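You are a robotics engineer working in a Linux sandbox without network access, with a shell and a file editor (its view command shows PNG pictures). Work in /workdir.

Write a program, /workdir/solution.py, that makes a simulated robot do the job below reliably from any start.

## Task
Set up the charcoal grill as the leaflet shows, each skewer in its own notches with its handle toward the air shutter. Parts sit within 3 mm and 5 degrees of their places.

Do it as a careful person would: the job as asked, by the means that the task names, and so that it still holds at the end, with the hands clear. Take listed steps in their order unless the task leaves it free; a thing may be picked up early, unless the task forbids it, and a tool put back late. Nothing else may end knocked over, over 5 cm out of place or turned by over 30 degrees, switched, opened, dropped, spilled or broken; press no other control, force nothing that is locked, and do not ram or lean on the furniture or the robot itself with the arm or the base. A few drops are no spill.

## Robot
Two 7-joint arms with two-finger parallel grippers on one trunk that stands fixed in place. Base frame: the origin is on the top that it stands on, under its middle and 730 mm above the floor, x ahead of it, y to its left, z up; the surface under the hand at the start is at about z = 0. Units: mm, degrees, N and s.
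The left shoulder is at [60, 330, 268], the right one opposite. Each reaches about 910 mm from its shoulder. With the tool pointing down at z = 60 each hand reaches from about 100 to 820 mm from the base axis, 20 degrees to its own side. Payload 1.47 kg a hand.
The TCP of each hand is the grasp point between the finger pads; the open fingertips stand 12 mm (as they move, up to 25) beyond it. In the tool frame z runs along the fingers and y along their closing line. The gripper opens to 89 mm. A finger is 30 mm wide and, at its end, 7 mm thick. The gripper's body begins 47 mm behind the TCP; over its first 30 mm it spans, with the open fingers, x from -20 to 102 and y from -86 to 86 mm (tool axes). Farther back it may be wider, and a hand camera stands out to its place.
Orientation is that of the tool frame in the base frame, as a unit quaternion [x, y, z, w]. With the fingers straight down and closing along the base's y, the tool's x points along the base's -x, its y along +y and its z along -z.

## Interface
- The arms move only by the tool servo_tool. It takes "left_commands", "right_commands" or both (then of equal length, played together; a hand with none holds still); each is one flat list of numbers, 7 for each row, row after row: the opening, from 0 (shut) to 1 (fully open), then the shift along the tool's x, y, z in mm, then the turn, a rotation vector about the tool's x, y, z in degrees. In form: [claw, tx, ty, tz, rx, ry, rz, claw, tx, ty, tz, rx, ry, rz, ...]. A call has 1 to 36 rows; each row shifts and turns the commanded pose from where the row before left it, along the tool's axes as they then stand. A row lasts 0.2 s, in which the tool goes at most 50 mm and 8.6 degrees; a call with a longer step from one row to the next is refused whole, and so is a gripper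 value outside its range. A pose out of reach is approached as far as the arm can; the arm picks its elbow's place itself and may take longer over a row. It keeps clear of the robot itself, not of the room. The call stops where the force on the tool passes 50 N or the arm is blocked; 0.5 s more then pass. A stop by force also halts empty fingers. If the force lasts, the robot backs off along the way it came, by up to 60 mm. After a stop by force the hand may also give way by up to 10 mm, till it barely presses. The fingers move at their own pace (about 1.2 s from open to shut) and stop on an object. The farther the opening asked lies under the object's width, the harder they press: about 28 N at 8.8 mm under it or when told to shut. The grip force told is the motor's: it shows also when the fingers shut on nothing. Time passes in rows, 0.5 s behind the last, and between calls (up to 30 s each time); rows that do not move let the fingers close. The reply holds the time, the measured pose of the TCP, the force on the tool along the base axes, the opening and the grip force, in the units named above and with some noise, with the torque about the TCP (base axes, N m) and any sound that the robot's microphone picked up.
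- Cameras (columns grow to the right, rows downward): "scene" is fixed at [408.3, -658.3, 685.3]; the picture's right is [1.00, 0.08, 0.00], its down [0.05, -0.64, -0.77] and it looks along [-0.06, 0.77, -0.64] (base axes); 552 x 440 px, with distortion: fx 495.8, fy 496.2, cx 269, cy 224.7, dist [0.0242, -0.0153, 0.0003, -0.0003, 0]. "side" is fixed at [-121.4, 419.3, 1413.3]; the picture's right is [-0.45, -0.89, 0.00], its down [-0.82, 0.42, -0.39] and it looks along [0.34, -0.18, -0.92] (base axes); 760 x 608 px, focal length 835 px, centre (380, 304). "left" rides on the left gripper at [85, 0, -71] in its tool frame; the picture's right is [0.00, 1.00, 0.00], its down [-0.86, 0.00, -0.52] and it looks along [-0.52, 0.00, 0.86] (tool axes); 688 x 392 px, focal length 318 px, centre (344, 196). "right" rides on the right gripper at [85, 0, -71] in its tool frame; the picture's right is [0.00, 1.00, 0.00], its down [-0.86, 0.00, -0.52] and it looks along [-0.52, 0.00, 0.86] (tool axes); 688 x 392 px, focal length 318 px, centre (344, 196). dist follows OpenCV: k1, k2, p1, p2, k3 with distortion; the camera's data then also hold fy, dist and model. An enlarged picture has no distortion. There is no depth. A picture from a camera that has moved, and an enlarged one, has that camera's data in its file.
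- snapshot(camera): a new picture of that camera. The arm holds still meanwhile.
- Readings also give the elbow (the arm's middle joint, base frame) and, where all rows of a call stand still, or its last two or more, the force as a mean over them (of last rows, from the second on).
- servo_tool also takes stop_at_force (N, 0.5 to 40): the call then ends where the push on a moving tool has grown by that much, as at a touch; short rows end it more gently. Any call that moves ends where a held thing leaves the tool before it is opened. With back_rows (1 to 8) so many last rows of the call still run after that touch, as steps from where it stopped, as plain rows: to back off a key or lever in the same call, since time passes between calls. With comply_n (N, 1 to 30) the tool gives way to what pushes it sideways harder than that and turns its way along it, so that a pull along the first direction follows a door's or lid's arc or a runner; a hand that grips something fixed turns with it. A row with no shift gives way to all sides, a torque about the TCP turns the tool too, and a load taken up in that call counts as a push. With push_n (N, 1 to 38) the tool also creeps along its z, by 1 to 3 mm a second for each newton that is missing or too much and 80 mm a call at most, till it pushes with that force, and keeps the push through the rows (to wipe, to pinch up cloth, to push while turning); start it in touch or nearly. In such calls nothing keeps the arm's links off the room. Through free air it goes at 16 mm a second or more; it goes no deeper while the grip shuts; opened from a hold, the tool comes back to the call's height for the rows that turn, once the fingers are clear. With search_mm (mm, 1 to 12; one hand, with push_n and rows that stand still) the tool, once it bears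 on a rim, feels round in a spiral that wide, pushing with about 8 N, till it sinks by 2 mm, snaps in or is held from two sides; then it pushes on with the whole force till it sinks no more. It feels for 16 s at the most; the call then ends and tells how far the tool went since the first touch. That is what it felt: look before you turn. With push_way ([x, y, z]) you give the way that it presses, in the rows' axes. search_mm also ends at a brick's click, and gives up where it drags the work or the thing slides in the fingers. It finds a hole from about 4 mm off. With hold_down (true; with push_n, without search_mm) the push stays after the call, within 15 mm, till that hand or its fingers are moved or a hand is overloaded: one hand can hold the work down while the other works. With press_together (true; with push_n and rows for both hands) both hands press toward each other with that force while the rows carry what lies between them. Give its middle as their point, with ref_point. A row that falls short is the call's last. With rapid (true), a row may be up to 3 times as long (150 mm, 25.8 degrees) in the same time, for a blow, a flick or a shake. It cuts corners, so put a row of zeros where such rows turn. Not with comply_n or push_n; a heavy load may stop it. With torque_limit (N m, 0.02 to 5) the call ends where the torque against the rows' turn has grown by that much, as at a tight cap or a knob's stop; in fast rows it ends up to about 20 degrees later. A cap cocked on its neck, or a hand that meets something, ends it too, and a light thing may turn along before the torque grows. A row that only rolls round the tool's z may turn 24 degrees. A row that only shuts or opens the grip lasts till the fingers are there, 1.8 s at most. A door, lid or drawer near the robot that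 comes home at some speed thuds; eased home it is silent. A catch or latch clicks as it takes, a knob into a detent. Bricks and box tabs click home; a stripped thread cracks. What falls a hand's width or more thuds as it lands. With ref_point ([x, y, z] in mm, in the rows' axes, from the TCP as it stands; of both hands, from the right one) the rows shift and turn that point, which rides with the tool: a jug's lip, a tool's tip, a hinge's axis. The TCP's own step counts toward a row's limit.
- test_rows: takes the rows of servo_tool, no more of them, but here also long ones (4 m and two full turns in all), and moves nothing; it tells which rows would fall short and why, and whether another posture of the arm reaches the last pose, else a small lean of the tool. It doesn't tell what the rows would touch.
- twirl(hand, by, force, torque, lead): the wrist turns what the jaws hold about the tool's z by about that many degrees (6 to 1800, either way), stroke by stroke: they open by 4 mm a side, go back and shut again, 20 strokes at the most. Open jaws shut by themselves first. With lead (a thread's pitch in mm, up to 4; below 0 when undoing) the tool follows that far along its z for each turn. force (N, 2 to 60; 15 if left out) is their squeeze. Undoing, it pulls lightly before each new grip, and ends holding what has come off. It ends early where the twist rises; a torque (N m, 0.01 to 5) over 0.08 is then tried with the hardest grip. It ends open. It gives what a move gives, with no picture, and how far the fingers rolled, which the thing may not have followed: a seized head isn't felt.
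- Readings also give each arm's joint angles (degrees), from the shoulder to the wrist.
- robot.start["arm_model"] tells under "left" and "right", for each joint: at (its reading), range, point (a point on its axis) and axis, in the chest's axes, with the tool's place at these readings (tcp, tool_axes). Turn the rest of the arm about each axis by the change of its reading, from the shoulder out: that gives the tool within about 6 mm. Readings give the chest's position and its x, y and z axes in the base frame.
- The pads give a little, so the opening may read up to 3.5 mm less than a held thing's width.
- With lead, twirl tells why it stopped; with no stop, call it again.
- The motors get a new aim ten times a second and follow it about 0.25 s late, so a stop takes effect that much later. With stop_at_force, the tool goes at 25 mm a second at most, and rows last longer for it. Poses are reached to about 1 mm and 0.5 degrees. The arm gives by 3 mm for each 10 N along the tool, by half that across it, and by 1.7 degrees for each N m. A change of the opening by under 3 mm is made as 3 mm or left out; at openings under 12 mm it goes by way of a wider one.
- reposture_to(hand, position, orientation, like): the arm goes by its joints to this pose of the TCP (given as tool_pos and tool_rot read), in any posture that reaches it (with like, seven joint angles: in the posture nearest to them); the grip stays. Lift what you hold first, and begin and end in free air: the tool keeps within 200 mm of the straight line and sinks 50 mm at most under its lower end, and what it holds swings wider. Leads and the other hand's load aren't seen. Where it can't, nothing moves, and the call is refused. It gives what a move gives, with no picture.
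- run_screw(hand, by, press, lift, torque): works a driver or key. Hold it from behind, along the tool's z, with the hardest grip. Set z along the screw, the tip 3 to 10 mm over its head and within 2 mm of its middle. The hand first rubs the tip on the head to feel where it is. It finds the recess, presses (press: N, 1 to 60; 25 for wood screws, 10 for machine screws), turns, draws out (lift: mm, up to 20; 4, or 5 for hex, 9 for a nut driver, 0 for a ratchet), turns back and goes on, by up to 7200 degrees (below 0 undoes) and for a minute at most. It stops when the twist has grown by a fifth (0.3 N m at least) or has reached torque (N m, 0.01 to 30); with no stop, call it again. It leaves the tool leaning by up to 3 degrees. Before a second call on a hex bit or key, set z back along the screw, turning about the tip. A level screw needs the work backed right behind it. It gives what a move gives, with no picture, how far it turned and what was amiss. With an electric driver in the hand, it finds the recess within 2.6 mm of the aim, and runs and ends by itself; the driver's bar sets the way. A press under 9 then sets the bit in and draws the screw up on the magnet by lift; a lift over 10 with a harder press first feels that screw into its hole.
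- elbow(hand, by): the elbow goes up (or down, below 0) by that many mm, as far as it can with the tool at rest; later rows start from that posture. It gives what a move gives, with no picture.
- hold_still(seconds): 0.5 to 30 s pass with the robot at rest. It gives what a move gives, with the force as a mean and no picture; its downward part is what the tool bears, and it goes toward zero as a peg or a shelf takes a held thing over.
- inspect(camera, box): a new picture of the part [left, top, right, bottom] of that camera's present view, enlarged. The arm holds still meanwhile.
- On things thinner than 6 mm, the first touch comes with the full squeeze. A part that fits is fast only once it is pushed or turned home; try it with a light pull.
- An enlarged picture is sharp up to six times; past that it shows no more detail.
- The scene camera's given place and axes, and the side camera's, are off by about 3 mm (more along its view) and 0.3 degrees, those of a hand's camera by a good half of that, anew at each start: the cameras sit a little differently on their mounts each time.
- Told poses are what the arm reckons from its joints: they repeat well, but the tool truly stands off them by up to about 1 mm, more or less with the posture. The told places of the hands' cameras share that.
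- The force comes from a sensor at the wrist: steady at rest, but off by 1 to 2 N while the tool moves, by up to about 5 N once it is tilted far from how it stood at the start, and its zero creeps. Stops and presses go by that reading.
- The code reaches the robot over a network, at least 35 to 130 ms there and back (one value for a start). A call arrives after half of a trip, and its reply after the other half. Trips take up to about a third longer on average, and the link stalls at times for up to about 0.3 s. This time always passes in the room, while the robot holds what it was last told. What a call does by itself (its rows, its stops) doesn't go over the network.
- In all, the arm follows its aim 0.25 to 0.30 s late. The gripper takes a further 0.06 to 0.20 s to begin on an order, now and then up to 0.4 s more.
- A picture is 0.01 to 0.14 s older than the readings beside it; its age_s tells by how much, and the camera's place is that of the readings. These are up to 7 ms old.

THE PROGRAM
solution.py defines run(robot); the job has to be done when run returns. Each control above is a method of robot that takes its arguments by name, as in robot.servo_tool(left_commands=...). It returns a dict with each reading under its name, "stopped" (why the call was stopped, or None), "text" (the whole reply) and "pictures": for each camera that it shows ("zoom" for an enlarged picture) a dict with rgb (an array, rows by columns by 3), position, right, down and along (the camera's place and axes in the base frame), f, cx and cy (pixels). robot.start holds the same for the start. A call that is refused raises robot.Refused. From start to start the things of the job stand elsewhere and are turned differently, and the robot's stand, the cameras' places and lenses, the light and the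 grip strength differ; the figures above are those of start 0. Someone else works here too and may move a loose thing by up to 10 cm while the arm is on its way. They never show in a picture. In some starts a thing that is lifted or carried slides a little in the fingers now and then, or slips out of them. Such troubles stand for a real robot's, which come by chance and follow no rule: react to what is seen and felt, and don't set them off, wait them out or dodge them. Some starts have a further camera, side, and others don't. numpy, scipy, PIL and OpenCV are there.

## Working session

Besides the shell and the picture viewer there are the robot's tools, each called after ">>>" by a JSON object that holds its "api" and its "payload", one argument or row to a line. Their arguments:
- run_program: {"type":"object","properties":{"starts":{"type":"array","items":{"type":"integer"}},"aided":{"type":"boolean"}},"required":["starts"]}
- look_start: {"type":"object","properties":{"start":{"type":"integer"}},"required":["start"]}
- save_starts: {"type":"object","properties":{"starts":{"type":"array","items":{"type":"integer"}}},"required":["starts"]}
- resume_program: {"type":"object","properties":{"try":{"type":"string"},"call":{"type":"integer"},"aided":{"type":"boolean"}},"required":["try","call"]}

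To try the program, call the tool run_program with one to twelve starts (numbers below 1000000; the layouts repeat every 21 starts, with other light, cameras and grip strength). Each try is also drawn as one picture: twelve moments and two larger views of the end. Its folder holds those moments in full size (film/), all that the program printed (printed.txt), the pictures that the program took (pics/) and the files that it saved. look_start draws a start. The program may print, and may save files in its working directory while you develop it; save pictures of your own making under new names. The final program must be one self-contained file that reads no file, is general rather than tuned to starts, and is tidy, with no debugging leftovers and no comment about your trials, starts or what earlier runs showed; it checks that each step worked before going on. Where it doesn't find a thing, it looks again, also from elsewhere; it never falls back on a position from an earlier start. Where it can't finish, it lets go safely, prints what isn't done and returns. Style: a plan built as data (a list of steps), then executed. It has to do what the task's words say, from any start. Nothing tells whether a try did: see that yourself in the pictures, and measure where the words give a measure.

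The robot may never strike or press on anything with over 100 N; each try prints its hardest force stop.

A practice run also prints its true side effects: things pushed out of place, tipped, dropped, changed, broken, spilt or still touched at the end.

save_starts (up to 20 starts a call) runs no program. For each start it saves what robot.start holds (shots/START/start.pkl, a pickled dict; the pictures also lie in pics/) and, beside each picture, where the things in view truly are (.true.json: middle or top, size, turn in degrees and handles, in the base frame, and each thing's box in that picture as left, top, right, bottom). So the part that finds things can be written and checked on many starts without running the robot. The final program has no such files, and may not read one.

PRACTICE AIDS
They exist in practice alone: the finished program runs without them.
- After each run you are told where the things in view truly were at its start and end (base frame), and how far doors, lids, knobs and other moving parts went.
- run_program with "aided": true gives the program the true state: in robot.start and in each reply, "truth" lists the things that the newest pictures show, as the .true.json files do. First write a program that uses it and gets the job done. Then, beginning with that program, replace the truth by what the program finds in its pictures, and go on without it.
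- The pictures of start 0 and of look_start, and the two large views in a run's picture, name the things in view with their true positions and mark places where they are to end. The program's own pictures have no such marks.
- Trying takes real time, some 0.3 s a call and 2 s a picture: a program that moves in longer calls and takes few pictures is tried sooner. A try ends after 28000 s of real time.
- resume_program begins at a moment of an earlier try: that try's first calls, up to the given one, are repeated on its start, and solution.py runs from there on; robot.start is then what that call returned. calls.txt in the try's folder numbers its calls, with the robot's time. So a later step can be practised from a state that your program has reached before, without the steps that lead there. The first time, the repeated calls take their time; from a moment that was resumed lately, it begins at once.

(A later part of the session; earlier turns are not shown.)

```bash
cd /workdir; cat src/h_job.py
```

```text
# ---------------------------------------------------------------- the job

@dataclass(eq=False)
class Step:
    name: str
    kind: Kind
    place: np.ndarray       # in the grill's frame
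    entry: float            # how high above its place the part first comes near the grill
    drop: float = 0.0       # how far it slides down its guides by itself
    snug: bool = False      # it goes into a slot, which may have to be felt for
    aside: float = 0.0      # how far in front of its place it comes down, to pass the top of the wall
    lead: float = 0.0       # how far its foot leans toward that wall, which then guides it into the slot

    def admits(self, place, T):
        """Whether the part at T counts as in its place; one in a slot does anywhere within the slot's play."""
        error, points = offset(place, T), self.kind.shape.points
        if self.snug:
            return norm(apply(T, points) - apply(place, points), axis=1).max() < 6
        return norm(error[:3]) < 2.4 and norm(error[3:]) < 4


SCENE = [('grill', GRILL, None), ('leaflet', LEAFLET, None), ('rail holder', HOLDER, None), ('shutter stand', STAND, None),
         ('plate', PLATE, None), ('grate', GRATE, None), ('pepper skewer', PEPPER, PLATE), ('chicken skewer', CHICKEN, PLATE),
         ('meatball skewer', MEATBALL, PLATE), ('rail', RAIL, HOLDER), ('rail', RAIL, HOLDER),
         ('charcoal stick', CHARCOAL, PLATE), ('charcoal stick', CHARCOAL, PLATE), ('air shutter', SHUTTER, PLATE)]

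PLAN = [
    Step('air shutter into its guides', SHUTTER, pose((0, -70, 14)), entry=48, drop=29, snug=True, aside=7, lead=2),
    Step('grate onto the ledges', GRATE, pose((0, 0, 66)), entry=46.2, snug=True),
    Step('first charcoal stick onto the grate', CHARCOAL, pose((-61.2, 0, 85), z=90), entry=6),
    Step('second charcoal stick onto the grate', CHARCOAL, pose((61.2, 0, 85), z=90), entry=6),
    Step('back rail into its brackets', RAIL, pose((0, 58.5, 112.2)), entry=10.4, snug=True),
    Step('front rail into its brackets', RAIL, pose((0, -58.5, 112.2)), entry=10.4, snug=True),
    Step('chicken skewer into the left notches', CHICKEN, pose((-65, 0, 130)), entry=8),
    Step('pepper skewer into the middle notches', PEPPER, pose((0, 0, 130)), entry=8),
    Step('meatball skewer into the right notches', MEATBALL, pose((65, 0, 130)), entry=8),
]
CARRY = 160         # the height at which a part's lowest point travels
TRIES = 12          # for each step
GUARD = 8           # N; a way down through free air ends at this push


def approach(tool, by):
    """The pose so far back from a grasp, on the steepest way that keeps the thing between the fingers."""
    return pose(by * unit(Z - tool[2, 1] * tool[:3, 1])) @ tool


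def from_above(T, grasps):
    """A cost that rules out the grasps which do not come from above on a thing in this pose."""
    return np.array([0 if (T @ grasp.tool)[2, 2] < -0.3 else np.inf for grasp in grasps])


def touches(thing, ways):
    """Grasps that only set the shut fingers on top of a thing, closing along each of the ways."""
    points = apply(thing.pose, surface_points(thing.kind.shape.boxes, 3))
    top = np.r_[thing.middle[:2], points[np.argsort(norm((points - thing.middle)[:, :2], axis=1))[:20], 2].max()]
    return when_lying(thing.pose, [touch for way in ways for aside in (0, 4.5, -4.5)
                                   for touch in grasps(top + aside * way, [way], 0, abs(aside) / 3)])


def shoves(thing, way):
    """Grasps that set the shut fingers just behind a thing, to push it along a way; best with the camera in front."""
    points, across = apply(thing.pose, surface_points(thing.kind.shape.boxes, 3)), np.cross(Z, way)
    points = points[np.abs((points - thing.middle) @ across) < 8]
    rear = points[points @ way < (points @ way).min() + 5]
    tips = np.r_[(rear.mean(0) - 22 * way)[:2], max(rear[:, 2].min(), 0) + 5]
    return when_lying(thing.pose, [shove for closing, cost in ((-across, 0), (across, 2))
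                                   for shove in grasps(tips, [closing], 0, cost, (0, 15, -15, 30, -30), (0,), tips[2], deep=True)])


def lift(kind, T):
    """How far a thing is raised from a pose before it travels."""
    return max(CARRY - apply(T, kind.shape.points)[:, 2].min(), 90)


class Job:
    def __init__(self, robot):
        self.body = Body(robot)
        self.eyes = Eyes(self.body)
        self.things = self.body.things
        self.parts = {}                 # the part that each step has put into the grill
        self.setbacks = Counter()       # of the hands and the grasps, in the present step

    @property
    def grill(self):
        return self.things[0]

    def places(self, step):
        """The poses in which a step's part may be let go."""
        return [raised(self.grill.pose @ step.place @ twin, step.drop) for twin in step.kind.twins]

    # -- choosing

    def costs(self, hand, thing, poses, grasps):
        """How awkward each grasp is (inf: impossible) on the thing in each of the poses, and on the way up from them."""
        body, other = self.body, self.body.other(hand)
        tools = np.array([T @ grasp.tool for T in poses for grasp in grasps])
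        holding = np.array([hand.opening if hand.load else grasp.opening for grasp in grasps] * len(poses))
        joints, costs = hand.arm.solve(tools)
        for share, openings in ((0, holding), (0.5, holding), (1, np.full(len(tools), FULL_OPENING))):
            for opening in np.unique(openings[costs < np.inf]):
                rows = np.flatnonzero((costs < np.inf) & (openings == opening))
                joints[rows], strains = hand.arm.solve(raised(tools[rows], share * lift(thing.kind, poses[0])), joints[rows])
                gaps = body.gaps(hand, joints[rows], opening, body.parking(other), [thing]).T
                tight = np.where((gaps > [0.5, 0, 28]).all(1), ((np.maximum([6, 0, 70] - gaps, 0) / [3, 1, 15]) ** 2).sum(1), np.inf)
                costs[rows] = np.maximum(costs[rows], strains + tight)
        habits = [grasp.cost / 2 + self.setbacks[hand] + self.setbacks[grasp] for grasp in grasps]
        return costs.reshape(len(poses), len(grasps)) + habits

    def pick_costs(self, thing, T):
        """For both hands, how awkward each grasp is on the thing lying in a pose."""
        grasps = thing.kind.grasps
        return np.array([self.costs(hand, thing, [T], grasps)[0] for hand in self.body.hands]) + from_above(T, grasps)

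    def put_costs(self, hand, thing, step, grasps):
        """How awkward it is to bring a thing to its place once the hand holds it by each of the grasps."""
        costs = self.costs(hand, thing, self.places(step), grasps).min(0)
        for i, grasp in enumerate(grasps):
            if grasp.successors:
                costs[i] = min(self.put_costs(self.body.other(hand), thing, step, grasp.successors).min(), ASIDE / 2)
        return costs

    def choose(self, thing, step):
        """The hand and the grasp for a thing, and spots to lay it on first if it cannot go straight to its place.

        None if it gives no hold."""
        hands, grasps = self.body.hands, thing.kind.grasps

        def cheapest(costs):
            h, g = np.unravel_index(costs.argmin(), costs.shape)
            return hands[h], grasps[g]

        picks = self.pick_costs(thing, thing.pose)
        if picks.min() == np.inf:
            return None
        puts = np.array([self.put_costs(hand, thing, step, grasps) for hand in hands])
        if puts.min() == np.inf:
            raise Trouble(f'no hand can get at the place for the {thing.name}')
        direct = picks + puts
        note('choose', thing.name, cheapest(direct)[0].name, direct.min(0).argmin(), 0, 'cost', direct.min().round(1), 'pick', picks.min(1).round(1), 'put', puts.min(1).round(1))  #D
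        if direct.min() < min(picks.min() + (puts + from_above(thing.pose, grasps)).min() + 5, ASIDE):
            return *cheapest(direct), []
        free = self.free_spots(thing, cheapest(picks)[1])
        puts += from_above(free[0], grasps)
        useful = np.unique(np.r_[np.argsort(picks.min(0))[:3], np.argsort(puts.min(0))[:3]])
        for spots in np.array_split(free, 4):
            there = np.array([self.costs(hand, thing, spots, [grasps[i] for i in useful]) for hand in hands])
            bring, fetch = there + picks[:, None, useful], (there + puts[:, None, useful]).min((0, 2))
            both = bring + np.where(fetch < direct.min() - 4, fetch, np.inf)[:, None]
            if both.min() < 2 * (picks.min() + puts.min()) + 8:
                h, s, g = np.unravel_index(both.argmin(), both.shape)
                note('stage', hands[h].name, useful[g], spots[s][:3, 3], both.min())  #D
                return hands[h], grasps[useful[g]], [spots[s]]
        return (*cheapest(direct), []) if direct.min() < np.inf else (*cheapest(picks), free)

    def room(self, thing, poses):
        """How far a thing would be from everything but the table in each of the poses."""
        obstacles = [*solids(self.eyes.others(thing)), *self.body.walls, TRUNK, *(hand.arm.column for hand in self.body.hands)]
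        return clearance(obstacles, apply(np.array(poses), thing.kind.shape.faces[:80]), enough=70.0)

    def choose_slide(self, thing):
        """The hand, the touch and the shift that best bring a thing to where it gives a hold. Pushing it is surer than drawing it."""
        ways, random = [pose(z=heading(thing.pose[:, 0]) + turn)[:3, 0] for turn in range(0, 360, 30)], self.eyes.random
        on_top, doubt, options = touches(thing, ways), random.uniform(25, 45), []
        moves = [(length * way, on_top, doubt) for way in ways for length in (25, 50)]
        moves += [(length * way, shoves(thing, way), 0) for way in ways[::3] for length in (25, 50, 100)]
        for shift, holds, cost in moves:
            room = self.room(thing, [pose(share * shift + 2 * Z) @ thing.pose for share in np.linspace(0, 1, 8)])
            if room.min() > min(room[0], 1) - 0.5 and self.eyes.on_table(thing.middle + shift):
                cost += min(self.pick_costs(thing, pose(shift) @ thing.pose).min(), 2 * ASIDE)
                options.append((room[-1] / 5 - cost + random.uniform(0, 5), shift, holds))
        for _, shift, holds in ranked(options):
            poses = [pose(share * shift) @ thing.pose for share in (0, 0.5, 1)]
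            costs = np.array([self.costs(hand, thing, poses, holds).sum(0) for hand in self.body.hands])
            if costs.min() < np.inf:
                h, g = np.unravel_index(costs.argmin(), costs.shape)
                note('push' if holds[g].deep else 'drag', shift, self.body.hands[h].name, g, costs.min(), len(options))  #D
                return self.body.hands[h], holds[g], shift
        raise Trouble(f'no hand can get at the {thing.name}')

    def free_spots(self, thing, grasp):
        """Poses in which the thing could be let go on the table, those with the most room about them first.

        If the grasp suits none of its sides, it is set down as it hangs."""
        eyes, side = self.eyes, min(thing.kind.sides, key=lambda side: (side @ grasp.tool)[2, 2])
        if (side @ grasp.tool)[2, 2] > -0.75:
            side = thing.kind.grounded(DOWN @ inv(grasp.tool))
        grid = [(x, y, 0) for x in range(180, 620, 40) for y in np.arange(eyes.low[1] + 130, eyes.high[1] - 130, 40)]
        spots = np.array([pose(at, z=yaw) @ side for at in grid for yaw in range(0, 360, 30)])
        room = self.room(thing, spots)
        merit = room - np.abs(spots[:, 1, 3]) / 8 - np.abs(spots[:, 0, 3] - 400) / 8 + np.random.default_rng(0).uniform(0, 30, len(room))
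        return spots[room > 20][np.argsort(-merit[room > 20])][:240]

    def easiest(self, hand, poses):
        """Which of the poses the hand can best bring its load to."""
        costs = self.costs(hand, hand.load, poses, [hand.grasp])[:, 0] + [norm(offset(hand.load.pose, T)) / 180 for T in poses]
        if costs.min() == np.inf:
            raise Trouble(f'the {hand.name} hand cannot bring the {hand.load.name} there')
        return poses[costs.argmin()]

    # -- handling

    def hover(self, hand, tool, height):
        """Travels to a height above a pose of the tool, in the posture that leads straight down to it."""
        above = raised(tool, height)
        self.body.park(self.body.other(hand))
        self.body.travel(hand, above, hand.arm.solve(above, hand.arm.solve(tool)[0])[0][0])

    def close_in(self, hand, thing, grasp):
        """Brings the fingers to just above a grasp, measuring the thing on the way. Returns the tool's pose for that grasp."""
        body, eyes, planned = self.body, self.eyes, thing.pose
        self.hover(hand, thing.pose @ grasp.tool, lift(thing.kind, thing.pose))
        eyes.review([eyes.picture(hand)])
        note('from above', offset(planned, thing.pose))  #D
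        if norm(offset(planned, thing.pose)[:3]) > 6 or self.costs(hand, thing, [thing.pose], [grasp])[0, 0] == np.inf:
            raise Trouble(f'the {thing.name} or something beside it has been moved')
        body.set_fingers(hand, grasp.opening)
        body.move(hand, approach(thing.pose @ grasp.tool, 45), 5, stop_at_force=GUARD)
        T, sureness, _ = eyes.check(thing, [eyes.picture(hand)], 1.5)
        note('before grasp', offset(thing.pose, T), sureness)  #D
        if sureness > FAINT and norm(T[:3, 3] - thing.pose[:3, 3]) < 6:
            thing.pose = T
        elif grasp.width:
            raise Trouble(f'the {thing.name} has been moved')
        body.adjust(hand, approach(thing.pose @ grasp.tool, 40))
        return thing.pose @ grasp.tool

    def descend(self, hand, thing, grasp):
        """Brings the fingers round a thing, or beside it."""
        tool = self.close_in(hand, thing, grasp)
        if self.body.follow(hand, [tool], 4, stop_at_force=5):
            if hand.tool[2, 3] > tool[2, 3] + 3:
                raise Trouble(f'the fingers met something beside the {thing.name}')
        elif grasp.deep:
            self.body.follow(hand, [raised(tool, -7)], 1.2, stop_at_force=2.5)
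        note('at grasp', offset(tool, hand.tool), hand.force)  #D

    def pick(self, hand, thing, grasp):
        self.descend(hand, thing, grasp)
        self.take(hand, thing, grasp)
        self.body.move(hand, raised(hand.tool, 45), 5 if grasp.soft else 8)
        self.see_load(hand, self.eyes.picture(hand))
        self.rise(hand)

    def slide(self, thing):
        """Shifts a thing a little way with the shut fingers: from behind, or pressed lightly on top of it."""
        hand, touch, shift = self.choose_slide(thing)
        body, thing.fallen = self.body, True
        if touch.deep:
            self.descend(hand, thing, touch)
            body.follow(hand, [raised(hand.tool, 1), pose(shift + 4.5 * unit(shift) + Z) @ hand.tool], 3, stop_at_force=9)
        elif body.follow(hand, [raised(self.close_in(hand, thing, touch), -7)], 1.5, stop_at_force=2.5):
            body.follow(hand, [pose(shift) @ hand.tool], 3, push_n=3, push_way=(-hand.tool[2, :3]).tolist())
        else:
            raise Trouble(f'the fingers missed the {thing.name}')
        note('slid', offset(thing.pose @ touch.tool, hand.tool), hand.force)  #D
        thing.pose = pose((hand.tool - thing.pose @ touch.tool)[:3, 3] * [1, 1, 0]) @ thing.pose
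        self.withdraw(hand)

    def take(self, hand, thing, grasp):
        """Shuts the fingers on a thing.

        Jaws that stall press hard, so a soft thing gets them anew, half a millimetre narrower each time, until they just hold it."""
        for asked in np.arange(grasp.width, grasp.width - 6, -0.5) if grasp.soft else [0]:
            if hand.asked < asked + 5:
                self.body.set_fingers(hand, asked + 6)
            self.body.set_fingers(hand, asked)
            if hand.pinches(grasp, self.body.mean_squeeze(hand)):
                hand.load, hand.grasp = thing, grasp
                hand.grip = hand.taken = inv(grasp.tool @ nudge(offset(thing.pose @ grasp.tool, hand.tool) * [1, 0, 1, 0, 1, 0]))
                return
        raise Trouble(f'the fingers missed the {thing.name}')

    def see_load(self, hand, picture):
        """Measures how the thing sits in the fingers; they let it shift only in the plane of their pads."""
        thing, pads = hand.load, hand.tool @ pose((fingertip(hand.grasp.width) - 8) * Z)
        expected = hand.tool @ hand.taken

        def fitted(x, z, shift, turn):
            T = pads @ pose((x, 0, z)) @ inv(pads) @ expected
            return measure(thing.kind.shape, T, [picture], (shift, 0.3, shift, 0.3, turn, 0.3), self.eyes.others(thing), pads)

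        T, sureness, _ = fitted(0, 0, 1.5, thing.kind.play)
        rival = max(fitted(x, z, 5, 7.5)[1] for x in (0, 13, -13) for z in (0, 13))
        note('in hand', offset(inv(hand.taken), inv(T) @ hand.tool)[[0, 2, 4]], offset(hand.grasp.tool, inv(hand.taken))[[0, 2, 4]], sureness, rival, hand.force)  #D
        if rival > 1.6 * sureness + 0.03 or sureness < FAINT / 2:
            raise Trouble(f'the {thing.name} has slid in the fingers')
        if norm(offset(expected, T)[:3]) < 2.5:
            T = expected @ nudge(offset(expected, T) / 2)
        else:
            hand.taken = inv(hand.tool) @ T
        thing.pose, hand.grip = T, inv(hand.tool) @ T

    def hand_over(self, giver, step):
        """Passes the load to the other hand, in the air before the trunk. Returns that hand."""
        body, thing, taker, grasps = self.body, giver.load, self.body.other(giver), giver.grasp.successors
        mine, theirs = giver.grasp.tool[:3], grasps[0].tool[:3]
        across, up = unit(mine[:, 2] - theirs[:, 2]) * taker.side, unit(-mine[:, 2] - theirs[:, 2])
        between = inv(frame((mine[:, 3] + theirs[:, 3]) / 2, np.cross(across, up), across, up))
        spots = [pose((x, y, 300), x=roll, z=yaw) @ between for x in (320, 420) for y in (-60, 0, 60) for roll in (-20, 0, 20) for yaw in (-25, 0, 25)]
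        costs = self.costs(giver, thing, spots, [giver.grasp]) + self.costs(taker, thing, spots, grasps)
        costs += np.minimum(self.put_costs(taker, thing, step, grasps), ASIDE)
        s, g = np.unravel_index(costs.argmin(), costs.shape)
        note('meeting', spots[s][:3, 3], heading(spots[s][:, 0]), g, costs.min())  #D
        body.travel(giver, spots[s] @ inv(giver.grip))
        body.travel(taker, thing.pose @ grasps[g].tool @ pose(-85 * Z))
        try:
            body.set_fingers(taker, grasps[g].opening + 8)
            for back in (40, 0):
                T, sureness, _ = measure(thing.kind.shape, thing.pose, [self.eyes.picture(taker)], (3, 2, 1.5, 1, 2, 1), (), thing.pose)
                note('to take', offset(thing.pose, T), sureness)  #D
                if sureness < FAINT:
                    raise Trouble(f'the {thing.name} has slid in the fingers')
                giver.grip = inv(giver.tool) @ T
                body.move(taker, T @ grasps[g].tool @ pose(-back * Z), 4, stop_at_force=5)
            self.take(taker, thing, grasps[g])
        finally:
            leaver = giver if taker.load else taker
            leaver.load = None
            body.set_fingers(leaver, min(leaver.opening + 20, FULL_OPENING))
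            body.follow(leaver, [leaver.tool @ pose(-90 * Z)], 10)
            body.set_fingers(leaver, FULL_OPENING)
        return taker

    def lower(self, hand, goal, step):
        """Lowers the load gently from just above its entry to the goal. Tells whether it got there."""
        body, entry = self.body, step.entry - step.drop + 3
        body.move(hand, raised(goal @ inv(hand.grip), entry), 5, stop_at_force=GUARD)
        body.adjust(hand, raised(goal @ inv(hand.grip), entry))
        note('entry', offset(raised(goal, entry), hand.load.pose), hand.force, hand.moment)  #D
        goal = goal @ pose(step.lead * Y, x=math.degrees(step.lead / hand.grasp.tool[2, 3]) if step.lead else 0)
        tool = goal @ inv(hand.grip)
        if step.lead:
            body.follow(hand, [raised(tool, entry)], 1.2, stop_at_force=4)
            note('leant', offset(raised(goal, entry), hand.load.pose), hand.force, hand.moment)  #D
        for feeling in (False, False, True, True) if step.snug else (False, False):
            if feeling:
                body.feel_down(hand)
            else:
                body.follow(hand, [raised(tool, -1.5)], 1.2, stop_at_force=4)
            error = offset(goal, hand.load.pose)
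            note('felt' if feeling else 'lowered', error, hand.force, hand.moment)  #D
            if error[2] < (2.5 if step.snug else 4):
                return norm(error[:2]) < 6 and abs(error[5]) < 2.3
        return False

    def rise(self, hand):
        """Lifts the load straight up to where it can travel."""
        self.body.move(hand, raised(hand.tool, max(CARRY - apply(hand.load.pose, hand.load.kind.shape.points)[:, 2].min(), 0)), 10)

    def withdraw(self, hand):
        """Lets go and takes the hand straight up into free air."""
        hand.load = None
        if hand.opening > 1:
            self.body.set_fingers(hand, min(max(hand.opening + 12, hand.asked), FULL_OPENING))
        self.body.follow(hand, [raised(hand.tool, max(CARRY + 25 - hand.tool[2, 3], 45))], 10)
        self.body.set_fingers(hand, FULL_OPENING)

    def over_grill(self, hand, step, wary):
        """Brings the load over its place, measuring the grip and the grill. Returns the place; if wary, only if the grill shows there."""
        place, pictures = inv(self.grill.pose) @ self.easiest(hand, self.places(step)), []

        def tool():
            return self.grill.pose @ pose(-step.aside * Y) @ place @ inv(hand.grip)

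        self.hover(hand, tool(), lift(step.kind, place))
        for height in (None, step.entry - step.drop + 8):
            if height:
                self.body.move(hand, raised(tool(), height), 5, stop_at_force=GUARD)
            pictures.append(self.eyes.picture(hand))
            self.see_load(hand, pictures[-1])
            T, sureness, _ = self.eyes.check(self.grill, pictures, 1.5)
            note('grill', offset(self.grill.pose, T), sureness)  #D
            if sureness > FAINT:
                self.eyes.shift(self.grill, T)
            elif wary:
                return None
        return self.grill.pose @ place

    def insert(self, hand, step):
        thing = hand.load
        for first in (True, False):
            goal = self.over_grill(hand, step, wary=first)
            if goal is not None and self.lower(hand, goal, step):
                thing.pose, thing.seated, self.parts[step] = raised(goal, -step.drop), True, thing
                return self.withdraw(hand)
            self.rise(hand)
            if first:
                self.eyes.locate(self.grill)
        raise Trouble(f'the {thing.name} does not go in')

    def lay_down(self, hand, spot):
        self.hover(hand, spot @ inv(hand.grip), lift(hand.load.kind, spot))
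        self.eyes.review([self.eyes.picture(hand)])
        if clearance(solids(self.eyes.others(hand.load)), apply(spot, hand.load.kind.shape.points)[None])[0] < 8:
            raise Trouble(f'the spot for the {hand.load.name} is no longer free')
        tool = spot @ inv(hand.grip)
        if not self.body.follow(hand, [raised(tool, 25)], 5, stop_at_force=4):
            self.body.follow(hand, [raised(tool, -3)], 1.5, stop_at_force=4)
        note('laid', offset(spot, hand.load.pose))  #D
        hand.load.pose = spot
        self.withdraw(hand)

    def clear_hands(self):
        """Lays what the hands hold on a free spot, or as a last resort right below, and takes them up into free air."""
        for hand in self.body.hands:
            for skip in range(4):
                with suppress(Trouble):
                    if hand.load:
                        self.rise(hand)
                        self.lay_down(hand, self.easiest(hand, self.free_spots(hand.load, hand.grasp)[skip::4]))
            with suppress(Trouble):
                if hand.load:
                    self.body.follow(hand, [raised(hand.tool, -hand.tool[2, 3])], 4, stop_at_force=5)
            with suppress(Trouble):
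                if hand.asked < FULL_OPENING or hand.tool[2, 3] < CARRY:
                    self.withdraw(hand)

    # -- carrying out the plan

    def astray(self, step, pictures, missed):
        """Whether the pictures surely show a step's part out of its place; with missed, also if they show the place without it."""
        thing = self.parts[step]
        T, sureness, share = measure(thing.kind.shape, thing.pose, pictures, (2, 2, 2, 1, 1, 1), self.eyes.others(thing))
        if sureness < FAINT and share > 0.4:
            loose = replace(thing, fallen=True)
            sureness, T = self.eyes.sightings(loose, pictures, 60)[0]
        note('PLACED' if missed else '  still', step.name, offset(thing.pose, T), sureness, share)  #D
        displaced = not step.admits(thing.pose, T)
        return displaced and sureness > SURE or missed and share > 0.4 and (displaced or sureness < FAINT / 2)

    def verify(self, step, fresh):
        """Looks at the part of a step, and again if in doubt; out of its place, it counts as not done. Returns the pictures."""
        eyes, thing, pictures = self.eyes, self.parts[step], []
        for distance in (280, 230):
            pictures += eyes.look(eyes.nearest_hand(thing.middle), thing.middle, distance, besides=pictures)
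            T, sureness, _ = eyes.check(self.grill, pictures)
            if sureness > 1.3 * FAINT:
                eyes.shift(self.grill, T)
            else:
                eyes.locate(self.grill)
                pictures = eyes.look(eyes.nearest_hand(thing.middle), thing.middle, distance)
            pictures = eyes.aligned(pictures, self.grill)
            if not self.astray(step, pictures, fresh):
                return pictures
        print(f'{step.name}: the {thing.name} is not in its place')
        del self.parts[step]
        thing.seated, thing.fallen = False, True
        return pictures

    def dropped_in(self, step, thing):
        """Whether a part that was lost right over its place has come to lie in it. If so, the step counts as done."""
        eyes, place = self.eyes, self.grill.pose @ step.place
        middle = apply(place, thing.kind.shape.middle)
        if not thing.fallen or norm((middle - thing.middle)[:2]) > 25:
            return False
        pictures = eyes.aligned(eyes.look(eyes.nearest_hand(middle), middle, 280), self.grill)
        T, sureness, _ = measure(thing.kind.shape, place, pictures, (2, 2, 2, 1, 1, 1), eyes.others(thing))
        note('dropped in?', offset(place, T), sureness)  #D
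        if sureness > SURE and step.admits(place, T):
            thing.pose, thing.seated, self.parts[step] = place, True, thing
        return thing.seated

    def attempt(self, step, wary):
        """One try at a step: its part is put in its place, or else laid out so that the next try can do that.

        A wary try takes only a very plain sight for the part, short of searching the whole table."""
        loose = [thing for thing in self.things if thing.kind is step.kind and not thing.seated]
        thing = min(loose, key=lambda thing: norm(thing.middle - self.grill.middle))
        if self.dropped_in(step, thing):
            return self.review(step)
        self.eyes.locate(thing, 1.7 * SURE if wary else SURE)
        choice = self.choose(thing, step)
        if choice is None or self.setbacks[choice[1]] > 2:
            self.setbacks.clear()
            return self.slide(thing)
        hand, grasp, spots = choice
        try:
            self.pick(hand, thing, grasp)
            if len(spots):
                return self.lay_down(hand, self.easiest(hand, spots))
            self.insert(self.hand_over(hand, step) if grasp.successors else hand, step)
        except Trouble:
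            self.setbacks.update([hand, grasp])
            thing.fallen = True
            raise
        self.review(step)

    def review(self, step):
        """Makes sure of a step that has just been done, and of the earlier ones."""
        pictures = self.verify(step, fresh=True)
        for earlier in [earlier for earlier in self.parts if earlier is not step and self.astray(earlier, pictures, False)]:
            self.verify(earlier, fresh=False)

    def carry_out(self, plan):
        tries, failures = Counter(), 0
        while (step := next((step for step in plan if step not in self.parts), None)) and tries[step] < TRIES:
            if not tries[step]:
                self.setbacks.clear()
            try:
                self.attempt(step, wary=failures % 3 == 2)
                tries[step], failures = tries[step] + 1, 0
            except Trouble as trouble:
                tries[step], failures = tries[step] + trouble.tries, failures + 1
                print(f'{step.name}: {trouble}')
                note('TROUBLE', trouble)  #D
                self.clear_hands()


def run(robot):
    job = Job(robot)
    try:
        job.eyes.survey(SCENE)
        job.eyes.locate(job.grill)
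        job.carry_out(PLAN)
    except Exception as reason:
        print(f'Giving up: {reason}')
        note(traceback.format_exc())  #D
    job.clear_hands()
    missing = [step.name for step in PLAN if step not in job.parts]
    print('Not done: ' + '; '.join(missing) if missing else 'The grill is set up.')
```

```bash
cd /workdir; cat src/g_scene.py src/f_body.py
```

```text
# ---------------------------------------------------------------- keeping track of the things

STATIONS = ((420, -60, 180), (420, 240, 180), (400, 530, 180), (240, 560, 0), (250, 130, 0))    # x, y to the own side, heading


class Eyes:
    """Finds the things with the hand cameras and keeps their poses up to date."""

    def __init__(self, body):
        self.body, self.things = body, body.things
        self.low = self.high = None     # the corners of the table
        self.random = np.random.default_rng(0)

    def others(self, thing):
        return [other for other in self.things if other.pose is not thing.pose]

    def picture(self, hand):
        self.body.call('hold_still', seconds=0.7)
        picture = Picture(self.body.robot.snapshot(camera=hand.name)['pictures'][hand.name], hand.tool, hand.opening, hand.mount)
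        if hand.table_colour is not None:
            picture.balance(hand.table_colour)
        keep(self, hand, picture)  #D
        return picture

    def overview(self, hand):
        """Pictures of the hand's side of the table from high above. The first ones also calibrate its camera."""
        self.body.park(self.body.other(hand))
        pictures = []
        for x, y, toward in STATIONS:
            spot = np.array([x, y * hand.side, 0.0])
            goals = [view(spot + z * Z + out * X, spot, toward + turn) for z in (520, 470) for out in (0, 70) for turn in (0, 30, -30)]
            if self.body.reach(hand, goals, np.arange(len(goals)) / 2):
                pictures.append(self.picture(hand))
        if hand.table_colour is None:
            hand.table_colour = table_colour(pictures)
            for picture in pictures:
                picture.balance(hand.table_colour)
            hand.mount = camera_mount(pictures)
            for picture in pictures:
                picture.mount = hand.mount
        return pictures

    def measure_table(self, pictures):
        """Finds the table's edges, and with them the walls. The far edge is looked for on the right, clear of the leaflet."""
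        right, left = table_ends(pictures)
        spot, back = np.array([NEAREST_WALL, right + 330, 0]), None
        for distance in (420, 360, 480):
            back = back or table_back(self.look(self.nearest_hand(spot), spot, distance), spot[1])
        note('table', right, left, back)  #D
        back = back or NEAREST_WALL
        self.low, self.high = np.array([20, right + 10]), np.array([back - 60, left - 10])
        self.body.walls = surroundings(right, left, back)

    def on_table(self, point):
        """Whether a point is over the table and well clear of its ends."""
        return self.low[0] < point[0] and self.low[1] + 40 < point[1] < self.high[1] - 40

    def survey(self, wanted):
        """Finds all the things, given as (name, kind, the kind of thing that it may lie on)."""
        pictures = [picture for hand in self.body.hands for picture in self.overview(hand)]
        self.measure_table(pictures)
        unsure = []
        for name, kind, support in wanted:
            found = find(kind, pictures, self.low, self.high, self.things, [thing for thing in self.things if thing.kind is support])
            sureness, T = found[0] if found else (0, pose((400, 0, -100)))
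            self.things.append(Thing(name, kind, T))
            unsure += self.things[-1:] * (sureness < SURE)
            report(self.things[-1], sureness)  #D
        for thing in unsure:
            with suppress(Trouble):
                self.locate(thing)
        del self.body.keep_off[0]

    def look(self, hand, point, distance, besides=()):
        """Two pictures of a point, from directions unlike each other and those of the pictures besides."""
        self.body.park(self.body.other(hand))
        towards = np.repeat(range(0, 360, 30), 2)
        ways = np.array([(pose(z=toward) @ pose(y=-lean))[:3, 2] for toward, lean in zip(towards, itertools.cycle((15, 35)))])
        goals = [view(point + distance * way, point + 0.12 * distance * pose(z=toward)[:3, 0], toward) for way, toward in zip(ways, towards)]
        tall = [thing for thing in self.things if thing.kind.tall and norm(thing.middle - point) > 1]
        around, weights = point + 45 * np.array([X, -X, Y, -Y, 0 * Z]), (1, 1, 1, 1, 6)
        hidden = np.array([sum(hidden_by(boxes, apply(inv(T), around), apply(inv(T), point + distance * way)) @ weights
                               for T, boxes in solids(tall)) for way in ways], float)
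        pictures = []
        for _ in range(2):
            alike = sum(np.maximum(ways @ unit(picture.pose[:3, 3] - point) - 0.75, 0) for picture in [*besides, *pictures])
            if self.body.reach(hand, goals, hidden + 40 * alike + self.random.uniform(0, 1.5, len(goals))):
                pictures.append(self.picture(hand))
        return pictures

    def shift(self, thing, T):
        """Gives a thing its new pose; what lies in the grill goes with the grill."""
        for other in self.others(thing):
            if thing.kind is GRILL and other.seated:
                other.pose = T @ inv(thing.pose) @ other.pose
        thing.pose = T

    def check(self, thing, pictures, doubt=2.0):
        """Fits a thing about where it is thought to be. Returns its pose, the sureness and how much of it shows."""
        kind = thing.kind
        rest = min(kind.rests + kind.spills, key=lambda rest: norm(rest[2, :3] - thing.pose[2, :3]))
        spread = (doubt, doubt, doubt / 2 if kind.grasps else 0.6, *wobble(kind, rest, thing.fallen and len(pictures) > 1), doubt / 2)
        return measure(kind.shape, thing.pose, pictures, spread, self.others(thing), thing.pose @ inv(rest) @ pose(rest[2, 3] * Z))

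    def aligned(self, pictures, thing):
        """The pictures rid of the arm's small errors, so that each shows the thing just where it is thought to be."""
        pictures = [copy.copy(picture) for picture in pictures]
        for picture in pictures:
            T, sureness, _ = measure(thing.kind.shape, thing.pose, [picture], (2, 2, 2, 0.4, 0.4, 0.4), self.others(thing), pose(thing.middle))
            if sureness > FAINT:
                picture.tool = thing.pose @ inv(T) @ picture.tool
        return pictures

    def sightings(self, thing, pictures, within):
        """Where the pictures may show a thing, up to so far from where it was, each pose after its sureness; the best first.

        A fallen thing is not readily believed to lie along the edges of others, or to stand tilted."""
        kind, others, reach = thing.kind, self.others(thing), within + thing.kind.radius
        middle = thing.middle[:2]
        low, high = np.maximum(middle - reach, self.low), np.clip(self.high, middle + 60, middle + reach)
        if thing.fallen:
            pictures = [picture.without(others) for picture in pictures]
        options = [self.check(thing, pictures)[1::-1]] if pictures else [(0, thing.pose)]
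        if pictures and (high - low > 20).all():
            options += find(kind, pictures, low, high, others, others if kind.grasps else (), thing.fallen)
        return ranked((sureness * np.interp(kind.tilt(T), (15, 45), (1, 0.6)), T) for sureness, T in options)

    def seek(self, thing, pictures, within, least):
        """How surely the pictures show a thing at best, and where. If that is sure enough, the thing is given this pose."""
        sureness, T = self.sightings(thing, pictures, within)[0]
        if sureness > least:
            self.shift(thing, T)
        report(replace(thing, pose=T), sureness)  #D
        return sureness, T

    def review(self, pictures):
        """Checks the things that the pictures show well, and finds again those that have been moved."""
        for thing in self.things:
            near = [picture for picture in pictures if picture.overlooks(thing.middle)]
            if near and not thing.seated and not self.body.holder(thing):
                T, sureness, share = self.check(thing, near)
                if share > 0.6 and sureness > SURE:
                    self.shift(thing, T)
                elif share > 0.6 and sureness < 1.3 * FAINT:
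                    self.seek(thing, near, 110, max(SURE, 2 * sureness))

    def nearest_hand(self, point):
        free = [hand for hand in self.body.hands if not hand.load]
        return min(free, key=lambda hand: abs(norm(point[:2] - hand.arm.shoulder[:2]) - 380))

    def locate(self, thing, enough=SURE):
        """Looks at a thing from near by. Until that is sure enough, it looks at the likely spots round about,
        all over the table, and along the wall behind it."""
        last, middle, glimpses, tried = thing.pose, thing.middle, [], []

        def shows():
            pictures = self.look(self.nearest_hand(thing.middle), thing.middle, 290)
            glimpses.append(self.seek(thing, pictures, 40, enough))
            if glimpses[-1][0] > enough:
                self.review(pictures)
            return glimpses[-1][0] > enough

        def shows_among(sightings, count):
            most = len(tried) + count
            for _, T in sightings:
                if len(tried) < most and all(norm(T[:3, 3] - point) > 50 for point in tried):
                    tried.append(T[:3, 3])
                    self.shift(thing, T)
                    if shows():
                        return True
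            return False

        def shows_round(point):
            self.shift(thing, pose(point - middle) @ last)
            sightings = self.sightings(thing, self.look(self.nearest_hand(point), point, 400), 220)
            return shows_among([sighting for sighting in sightings if sighting[0] > FAINT], 2)

        def shows_anywhere():
            pictures = [picture for hand in self.body.hands if not hand.load for picture in self.overview(hand)]
            self.review(pictures)
            return shows_among(self.sightings(thing, pictures, 2000), 3)

        if shows():
            return
        thing.fallen = bool(thing.kind.grasps)
        if shows_round(middle) or shows_anywhere() or shows_round(np.r_[self.high[0] + 15, middle[1:]]):
            return
        sureness, T = ranked(glimpses)[0]
        self.shift(thing, T if sureness > 1.3 * FAINT else last)
        if sureness <= 1.3 * FAINT:
            raise Lost(f'the {thing.name} is not to be seen')


# ---------------------------------------------------------------- moving

# The arms travel above the low air, where a thing may have been moved to, and until the leaflet is found, above the far air.
LOW_AIR = (AS_IS, np.array([box((130, 900), 900, (0, 135))]))
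FAR_AIR = (AS_IS, np.array([box((480, 900), 900, (0, 280))]))
LIGHT = 0.7         # N; the least squeeze that holds anything


def surroundings(right, left, back):
    """The walls and the next table's things, for a table with its ends at these y and its far edge at this x."""
    return [(AS_IS, np.array([b])) for b in (box((back - 7, 1200), 2000, (0, 1500)), box(1000, (left + 225, 2000), (0, 1500)),
                                             box((20, 1000), (right - 250, -2000), (0, 370)))]


class Trouble(Exception):
    """A try at a step went wrong; the step can be tried again."""
    tries = 1       # how many tries it uses up


class Lost(Trouble):
    tries = 4


class Refusal(Trouble):
    """The robot did not take a call."""


class Hand:
    """One arm with its gripper and its camera."""

    def __init__(self, name, start):
        self.name, self.side = name, 1 if name == 'left' else -1
        self.arm = Arm(start['arm_model'][name], np.array(start['chest position']))
        self.mount, self.table_colour = CAMERA, None
        self.asked = FULL_OPENING
        self.load = self.grasp = None       # the thing held, and by which grasp
        self.grip = self.taken = None       # its pose in the tool frame now, and as it was taken
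        self.read(start)

    def read(self, reply):
        self.tool = frame(reply[self.name + '_tool_pos'], *Rotation.from_quat(reply[self.name + '_tool_rot']).as_matrix().T)
        self.joints = np.array(reply[self.name + '_joint angles'])
        self.opening, self.squeeze = reply[self.name + '_grip_width'], reply[self.name + '_grip_force']
        self.force, self.moment = np.array(reply[self.name + '_ft_force']), np.array(reply[self.name + '_moment'])
        if self.load:
            self.load.pose = self.tool @ self.grip

    def pinches(self, grasp, squeeze):
        return grasp.width / 2 < self.opening < grasp.width + 3 and squeeze > LIGHT


class Body:
    """Moves the two arms clear of each other, the room and the things."""

    def __init__(self, robot):
        self.robot = robot
        self.hands = [Hand(name, robot.start) for name in ('left', 'right')]
        self.things = []
        self.walls = surroundings(-410, 490, NEAREST_WALL)
        self.keep_off = [FAR_AIR, LOW_AIR]

    def other(self, hand):
        return next(other for other in self.hands if other is not hand)

    def holder(self, thing):
        return next((hand for hand in self.hands if hand.load is thing), None)

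    def send(self, control, **arguments):
        """Calls a control of the robot and takes in its readings. Returns why it was stopped, or None."""
        try:
            reply = getattr(self.robot, control)(**arguments)
        except self.robot.Refused as reason:
            raise Refusal(f'{control} was refused: {reason}') from reason
        for hand in self.hands:
            hand.read(reply)
        trace(self, control, arguments, reply)  #D
        return reply['stopped']

    def call(self, control, **arguments):
        """As send, and makes sure that no load has been lost."""
        stopped = self.send(control, **arguments)
        for hand in self.hands:
            doubtful = hand.load and (not hand.pinches(hand.grasp, hand.squeeze) or 'left the tool' in (stopped or ''))
            if doubtful and not hand.pinches(hand.grasp, 2.6 * self.mean_squeeze(hand)):
                thing, hand.load = hand.load, None
                thing.pose, thing.fallen = pose(thing.middle * [1, 1, 0]) @ thing.kind.rests[0], True
                raise Trouble(f'the {thing.name} slipped out of the fingers')
        return stopped

    def mean_squeeze(self, hand):
        readings = []
        while len(readings) < 2 or len(readings) < 5 and max(readings) < 5:
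            self.send('hold_still', seconds=0.5)
            readings.append(hand.squeeze)
        note('squeeze', readings, hand.opening)  #D
        return np.mean(readings)

    def gaps(self, hand, joints, opening, other_joints=None, ignoring=(), avoiding=()):
        """For each posture, how far the gripper with its load and the arm are from the things, and both from the other arm."""
        other = self.other(hand)
        obstacles = [TABLE, TRUNK, other.arm.column, *self.walls, *avoiding,
                     *solids(thing for thing in self.things if thing is not hand.load and thing not in ignoring)]
        points, radii = hand_points(round(opening))
        if hand.load and hand.load not in ignoring:
            carried = apply(hand.grip, hand.load.kind.shape.points)
            points, radii = np.vstack([points, carried]), np.r_[radii, np.zeros(len(carried))]
        tools, balls, sizes = hand.arm.link_spheres(joints)
        other_tool, other_balls, _ = other.arm.link_spheres(other.joints if other_joints is None else other_joints)
        obstacles.append((other_tool[0], GRIPPER))
        points = apply(tools, points)
        return np.array([clearance(obstacles + [hand.arm.column], points, radii), clearance(obstacles, balls, sizes),
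                         np.minimum(ball_gaps(points[:, ::5], 10, other_balls[0], sizes), ball_gaps(balls, sizes, other_balls[0], sizes))])

    def room(self, hand, joints):
        """For each posture on a journey, the least distance from everything."""
        return self.gaps(hand, joints, hand.opening, avoiding=self.keep_off).min(0)

    def route(self, hand, goal):
        """The postures of the shortest free way that is found to the goal posture, or None."""
        @lru_cache(None)
        def free(a, b):
            steps = np.linspace(a, b, int(np.abs(np.subtract(b, a)).max() / 3) + 2)
            gaps = self.room(hand, steps)
            ramp = np.arange(len(steps)) * 2
            return (gaps >= np.minimum(np.minimum(gaps[0] + ramp, gaps[-1] + ramp[::-1]) - 2.5, 18)).all()

        def higher(joints):
            tool = hand.arm.forward(joints)[0][0]
            postures, strains = hand.arm.solve([raised(tool, by) for by in (70, 150, 250)], joints)
            folded = [np.r_[joints[0], lean, 0, bend, 0, 180 - lean - bend, joints[6]] for lean, bend in FOLDED]
            return [tuple(q) for q in (joints, *postures[strains < np.inf], *folded)]

        if self.gaps(hand, goal, hand.opening).min() < -3:
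            return None
        if free(tuple(hand.joints), tuple(goal)):
            return [goal]
        starts, ends = higher(hand.joints), higher(goal)
        ways = [(starts[0], a, b, ends[0]) for a in starts for b in ends]
        ways += [(starts[0], tuple(np.add(a, b) / 2), ends[0]) for a, b in zip(starts[:0:-1], ends[:0:-1])]
        ways += [(starts[0], (*a[:6], b[6]), ends[0]) for a, b in ((starts[0], ends[0]), (ends[0], starts[0]))]
        for way in sorted(ways, key=lambda way: norm(np.diff(way, axis=0) * EFFORT, axis=1).sum()):
            if all(self.room(hand, q)[0] > 18 for q in way[1:-1] if q not in (way[0], way[-1])) and all(map(free, way, way[1:])):
                return [np.array(b) for a, b in zip(way, way[1:]) if a != b]
        return None

    def travel(self, hand, goal, joints=None):
        """Takes the tool to a pose by way of free air, in the given posture or the usual one.

        If it meets something, it goes back and keeps off that spot from then on."""
        if joints is None:
            joints, strain = (values[0] for values in hand.arm.solve(goal))
            if strain == np.inf:
                raise Trouble(f'the {hand.name} arm does not reach there')
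        way = self.route(hand, joints)
        if way is None:
            raise Trouble(f'the {hand.name} arm has no free way')
        stations = []
        for a, b in zip([hand.joints, *way], way):
            stations += list(np.linspace(a, b, int(np.abs((b - a) * EFFORT).max() / 60) + 2)[1:])
        for station in stations:
            before = hand.joints
            stopped = self.swing(hand, station, goal if station is stations[-1] else None)
            if stopped:
                if 'left the tool' not in stopped:
                    self.keep_off.append((hand.tool, GRIPPER))
                    self.swing(hand, before)
                raise Trouble(f'the {hand.name} arm was stopped on its way: {stopped}')

    def swing(self, hand, joints, tool=None):
        """Takes the arm to a posture near by, and the tool to just this pose. Returns why it was stopped, or None."""
        T = hand.arm.forward(joints)[0][0] if tool is None else tool
        try:
            return self.call('reposture_to', hand=hand.name, position=T[:3, 3].tolist(), like=joints.tolist(),
                             orientation=Rotation.from_matrix(T[:3, :3]).as_quat().tolist())
        except Refusal:
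            note('refused')  #D
            return self.follow(hand, [*hand.arm.forward(np.linspace(hand.joints, joints, 8)[1:-1])[0], T])

    def follow(self, hand, poses, step=20.0, **options):
        """Moves the tool along straight lines through the poses, step mm a row. Returns why it was stopped, or None."""
        rows = []
        before = hand.tool  #D
        for A, B in zip([hand.tool, *poses], poses):
            whole = offset(A, B)
            count = max(1, math.ceil(max(norm(whole[:3]) / step, norm(whole[3:]) / 6)))
            between = [A @ nudge(whole * i / count) for i in range(count + 1)]
            rows += [[hand.asked / FULL_OPENING, *offset(a, b)] for a, b in zip(between, between[1:])]
        for first in range(0, len(rows), 36):
            stopped = self.call('servo_tool', **{hand.name + '_commands': np.ravel(rows[first:first + 36]).tolist()}, **options)
            landed(hand, before, poses[-1], stopped, options)  #D
            if stopped:
                return stopped
        return None

    def move(self, hand, goal, step=20.0, **options):
        """Moves the tool straight through what should be free air."""
        stopped = self.follow(hand, [goal], step, **options)
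        if stopped:
            raise Trouble(f'the {hand.name} arm was stopped: {stopped}')
        error = offset(hand.tool, goal)
        if norm(error[:3]) > 4 or norm(error[3:]) > 3:
            raise Trouble(f'the {hand.name} arm falls short')

    def adjust(self, hand, goal):
        """Takes out what is left of the arm's own error."""
        for _ in range(4):
            error = offset(hand.tool, goal)
            if norm(error[:3]) > 0.7 or norm(error[3:]) > 0.3:
                self.move(hand, goal)

    def feel_down(self, hand):
        """Presses the load lightly down and feels round until it sinks in."""
        self.call('servo_tool', **{hand.name + '_commands': [hand.asked / FULL_OPENING, 0, 0, 0, 0, 0, 0] * 3},
                  push_n=4, search_mm=3, push_way=(-hand.tool[2, :3]).tolist())

    def set_fingers(self, hand, opening):
        hand.asked = opening
        self.call('servo_tool', **{hand.name + '_commands': [opening / FULL_OPENING, 0, 0, 0, 0, 0, 0]})

    def parking(self, hand):
        """The posture in which an arm is out of the other one's way and sight."""
        postures = np.array([(hand.arm.sense * hand.side * turn, lean, 0, bend, 0, 180 - lean - bend, hand.joints[6])
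                             for turn, lean, bend in PARKED])
        room = clearance(self.walls, apply(hand.arm.forward(postures)[0], hand_points(FULL_OPENING)[0]))
        return postures[np.argmax(np.minimum(room, 30))]

    def park(self, hand):
        joints = self.parking(hand)
        if np.abs(joints - hand.joints).max() > 10:
            self.travel(hand, hand.arm.forward(joints)[0][0], joints)

    def reach(self, hand, goals, costs):
        """Takes the tool to the one of the goals that costs least, with the way there. Tells whether it could."""
        joints, strains = hand.arm.solve(goals)
        totals = costs + strains + norm((joints - hand.joints) * EFFORT, axis=1) / 80
        for i in np.argsort(totals)[:25]:
            if totals[i] < np.inf and self.room(hand, joints[i])[0] > 18 and self.route(hand, joints[i]):
                self.travel(hand, goals[i], joints[i])
                return True
        return False
```

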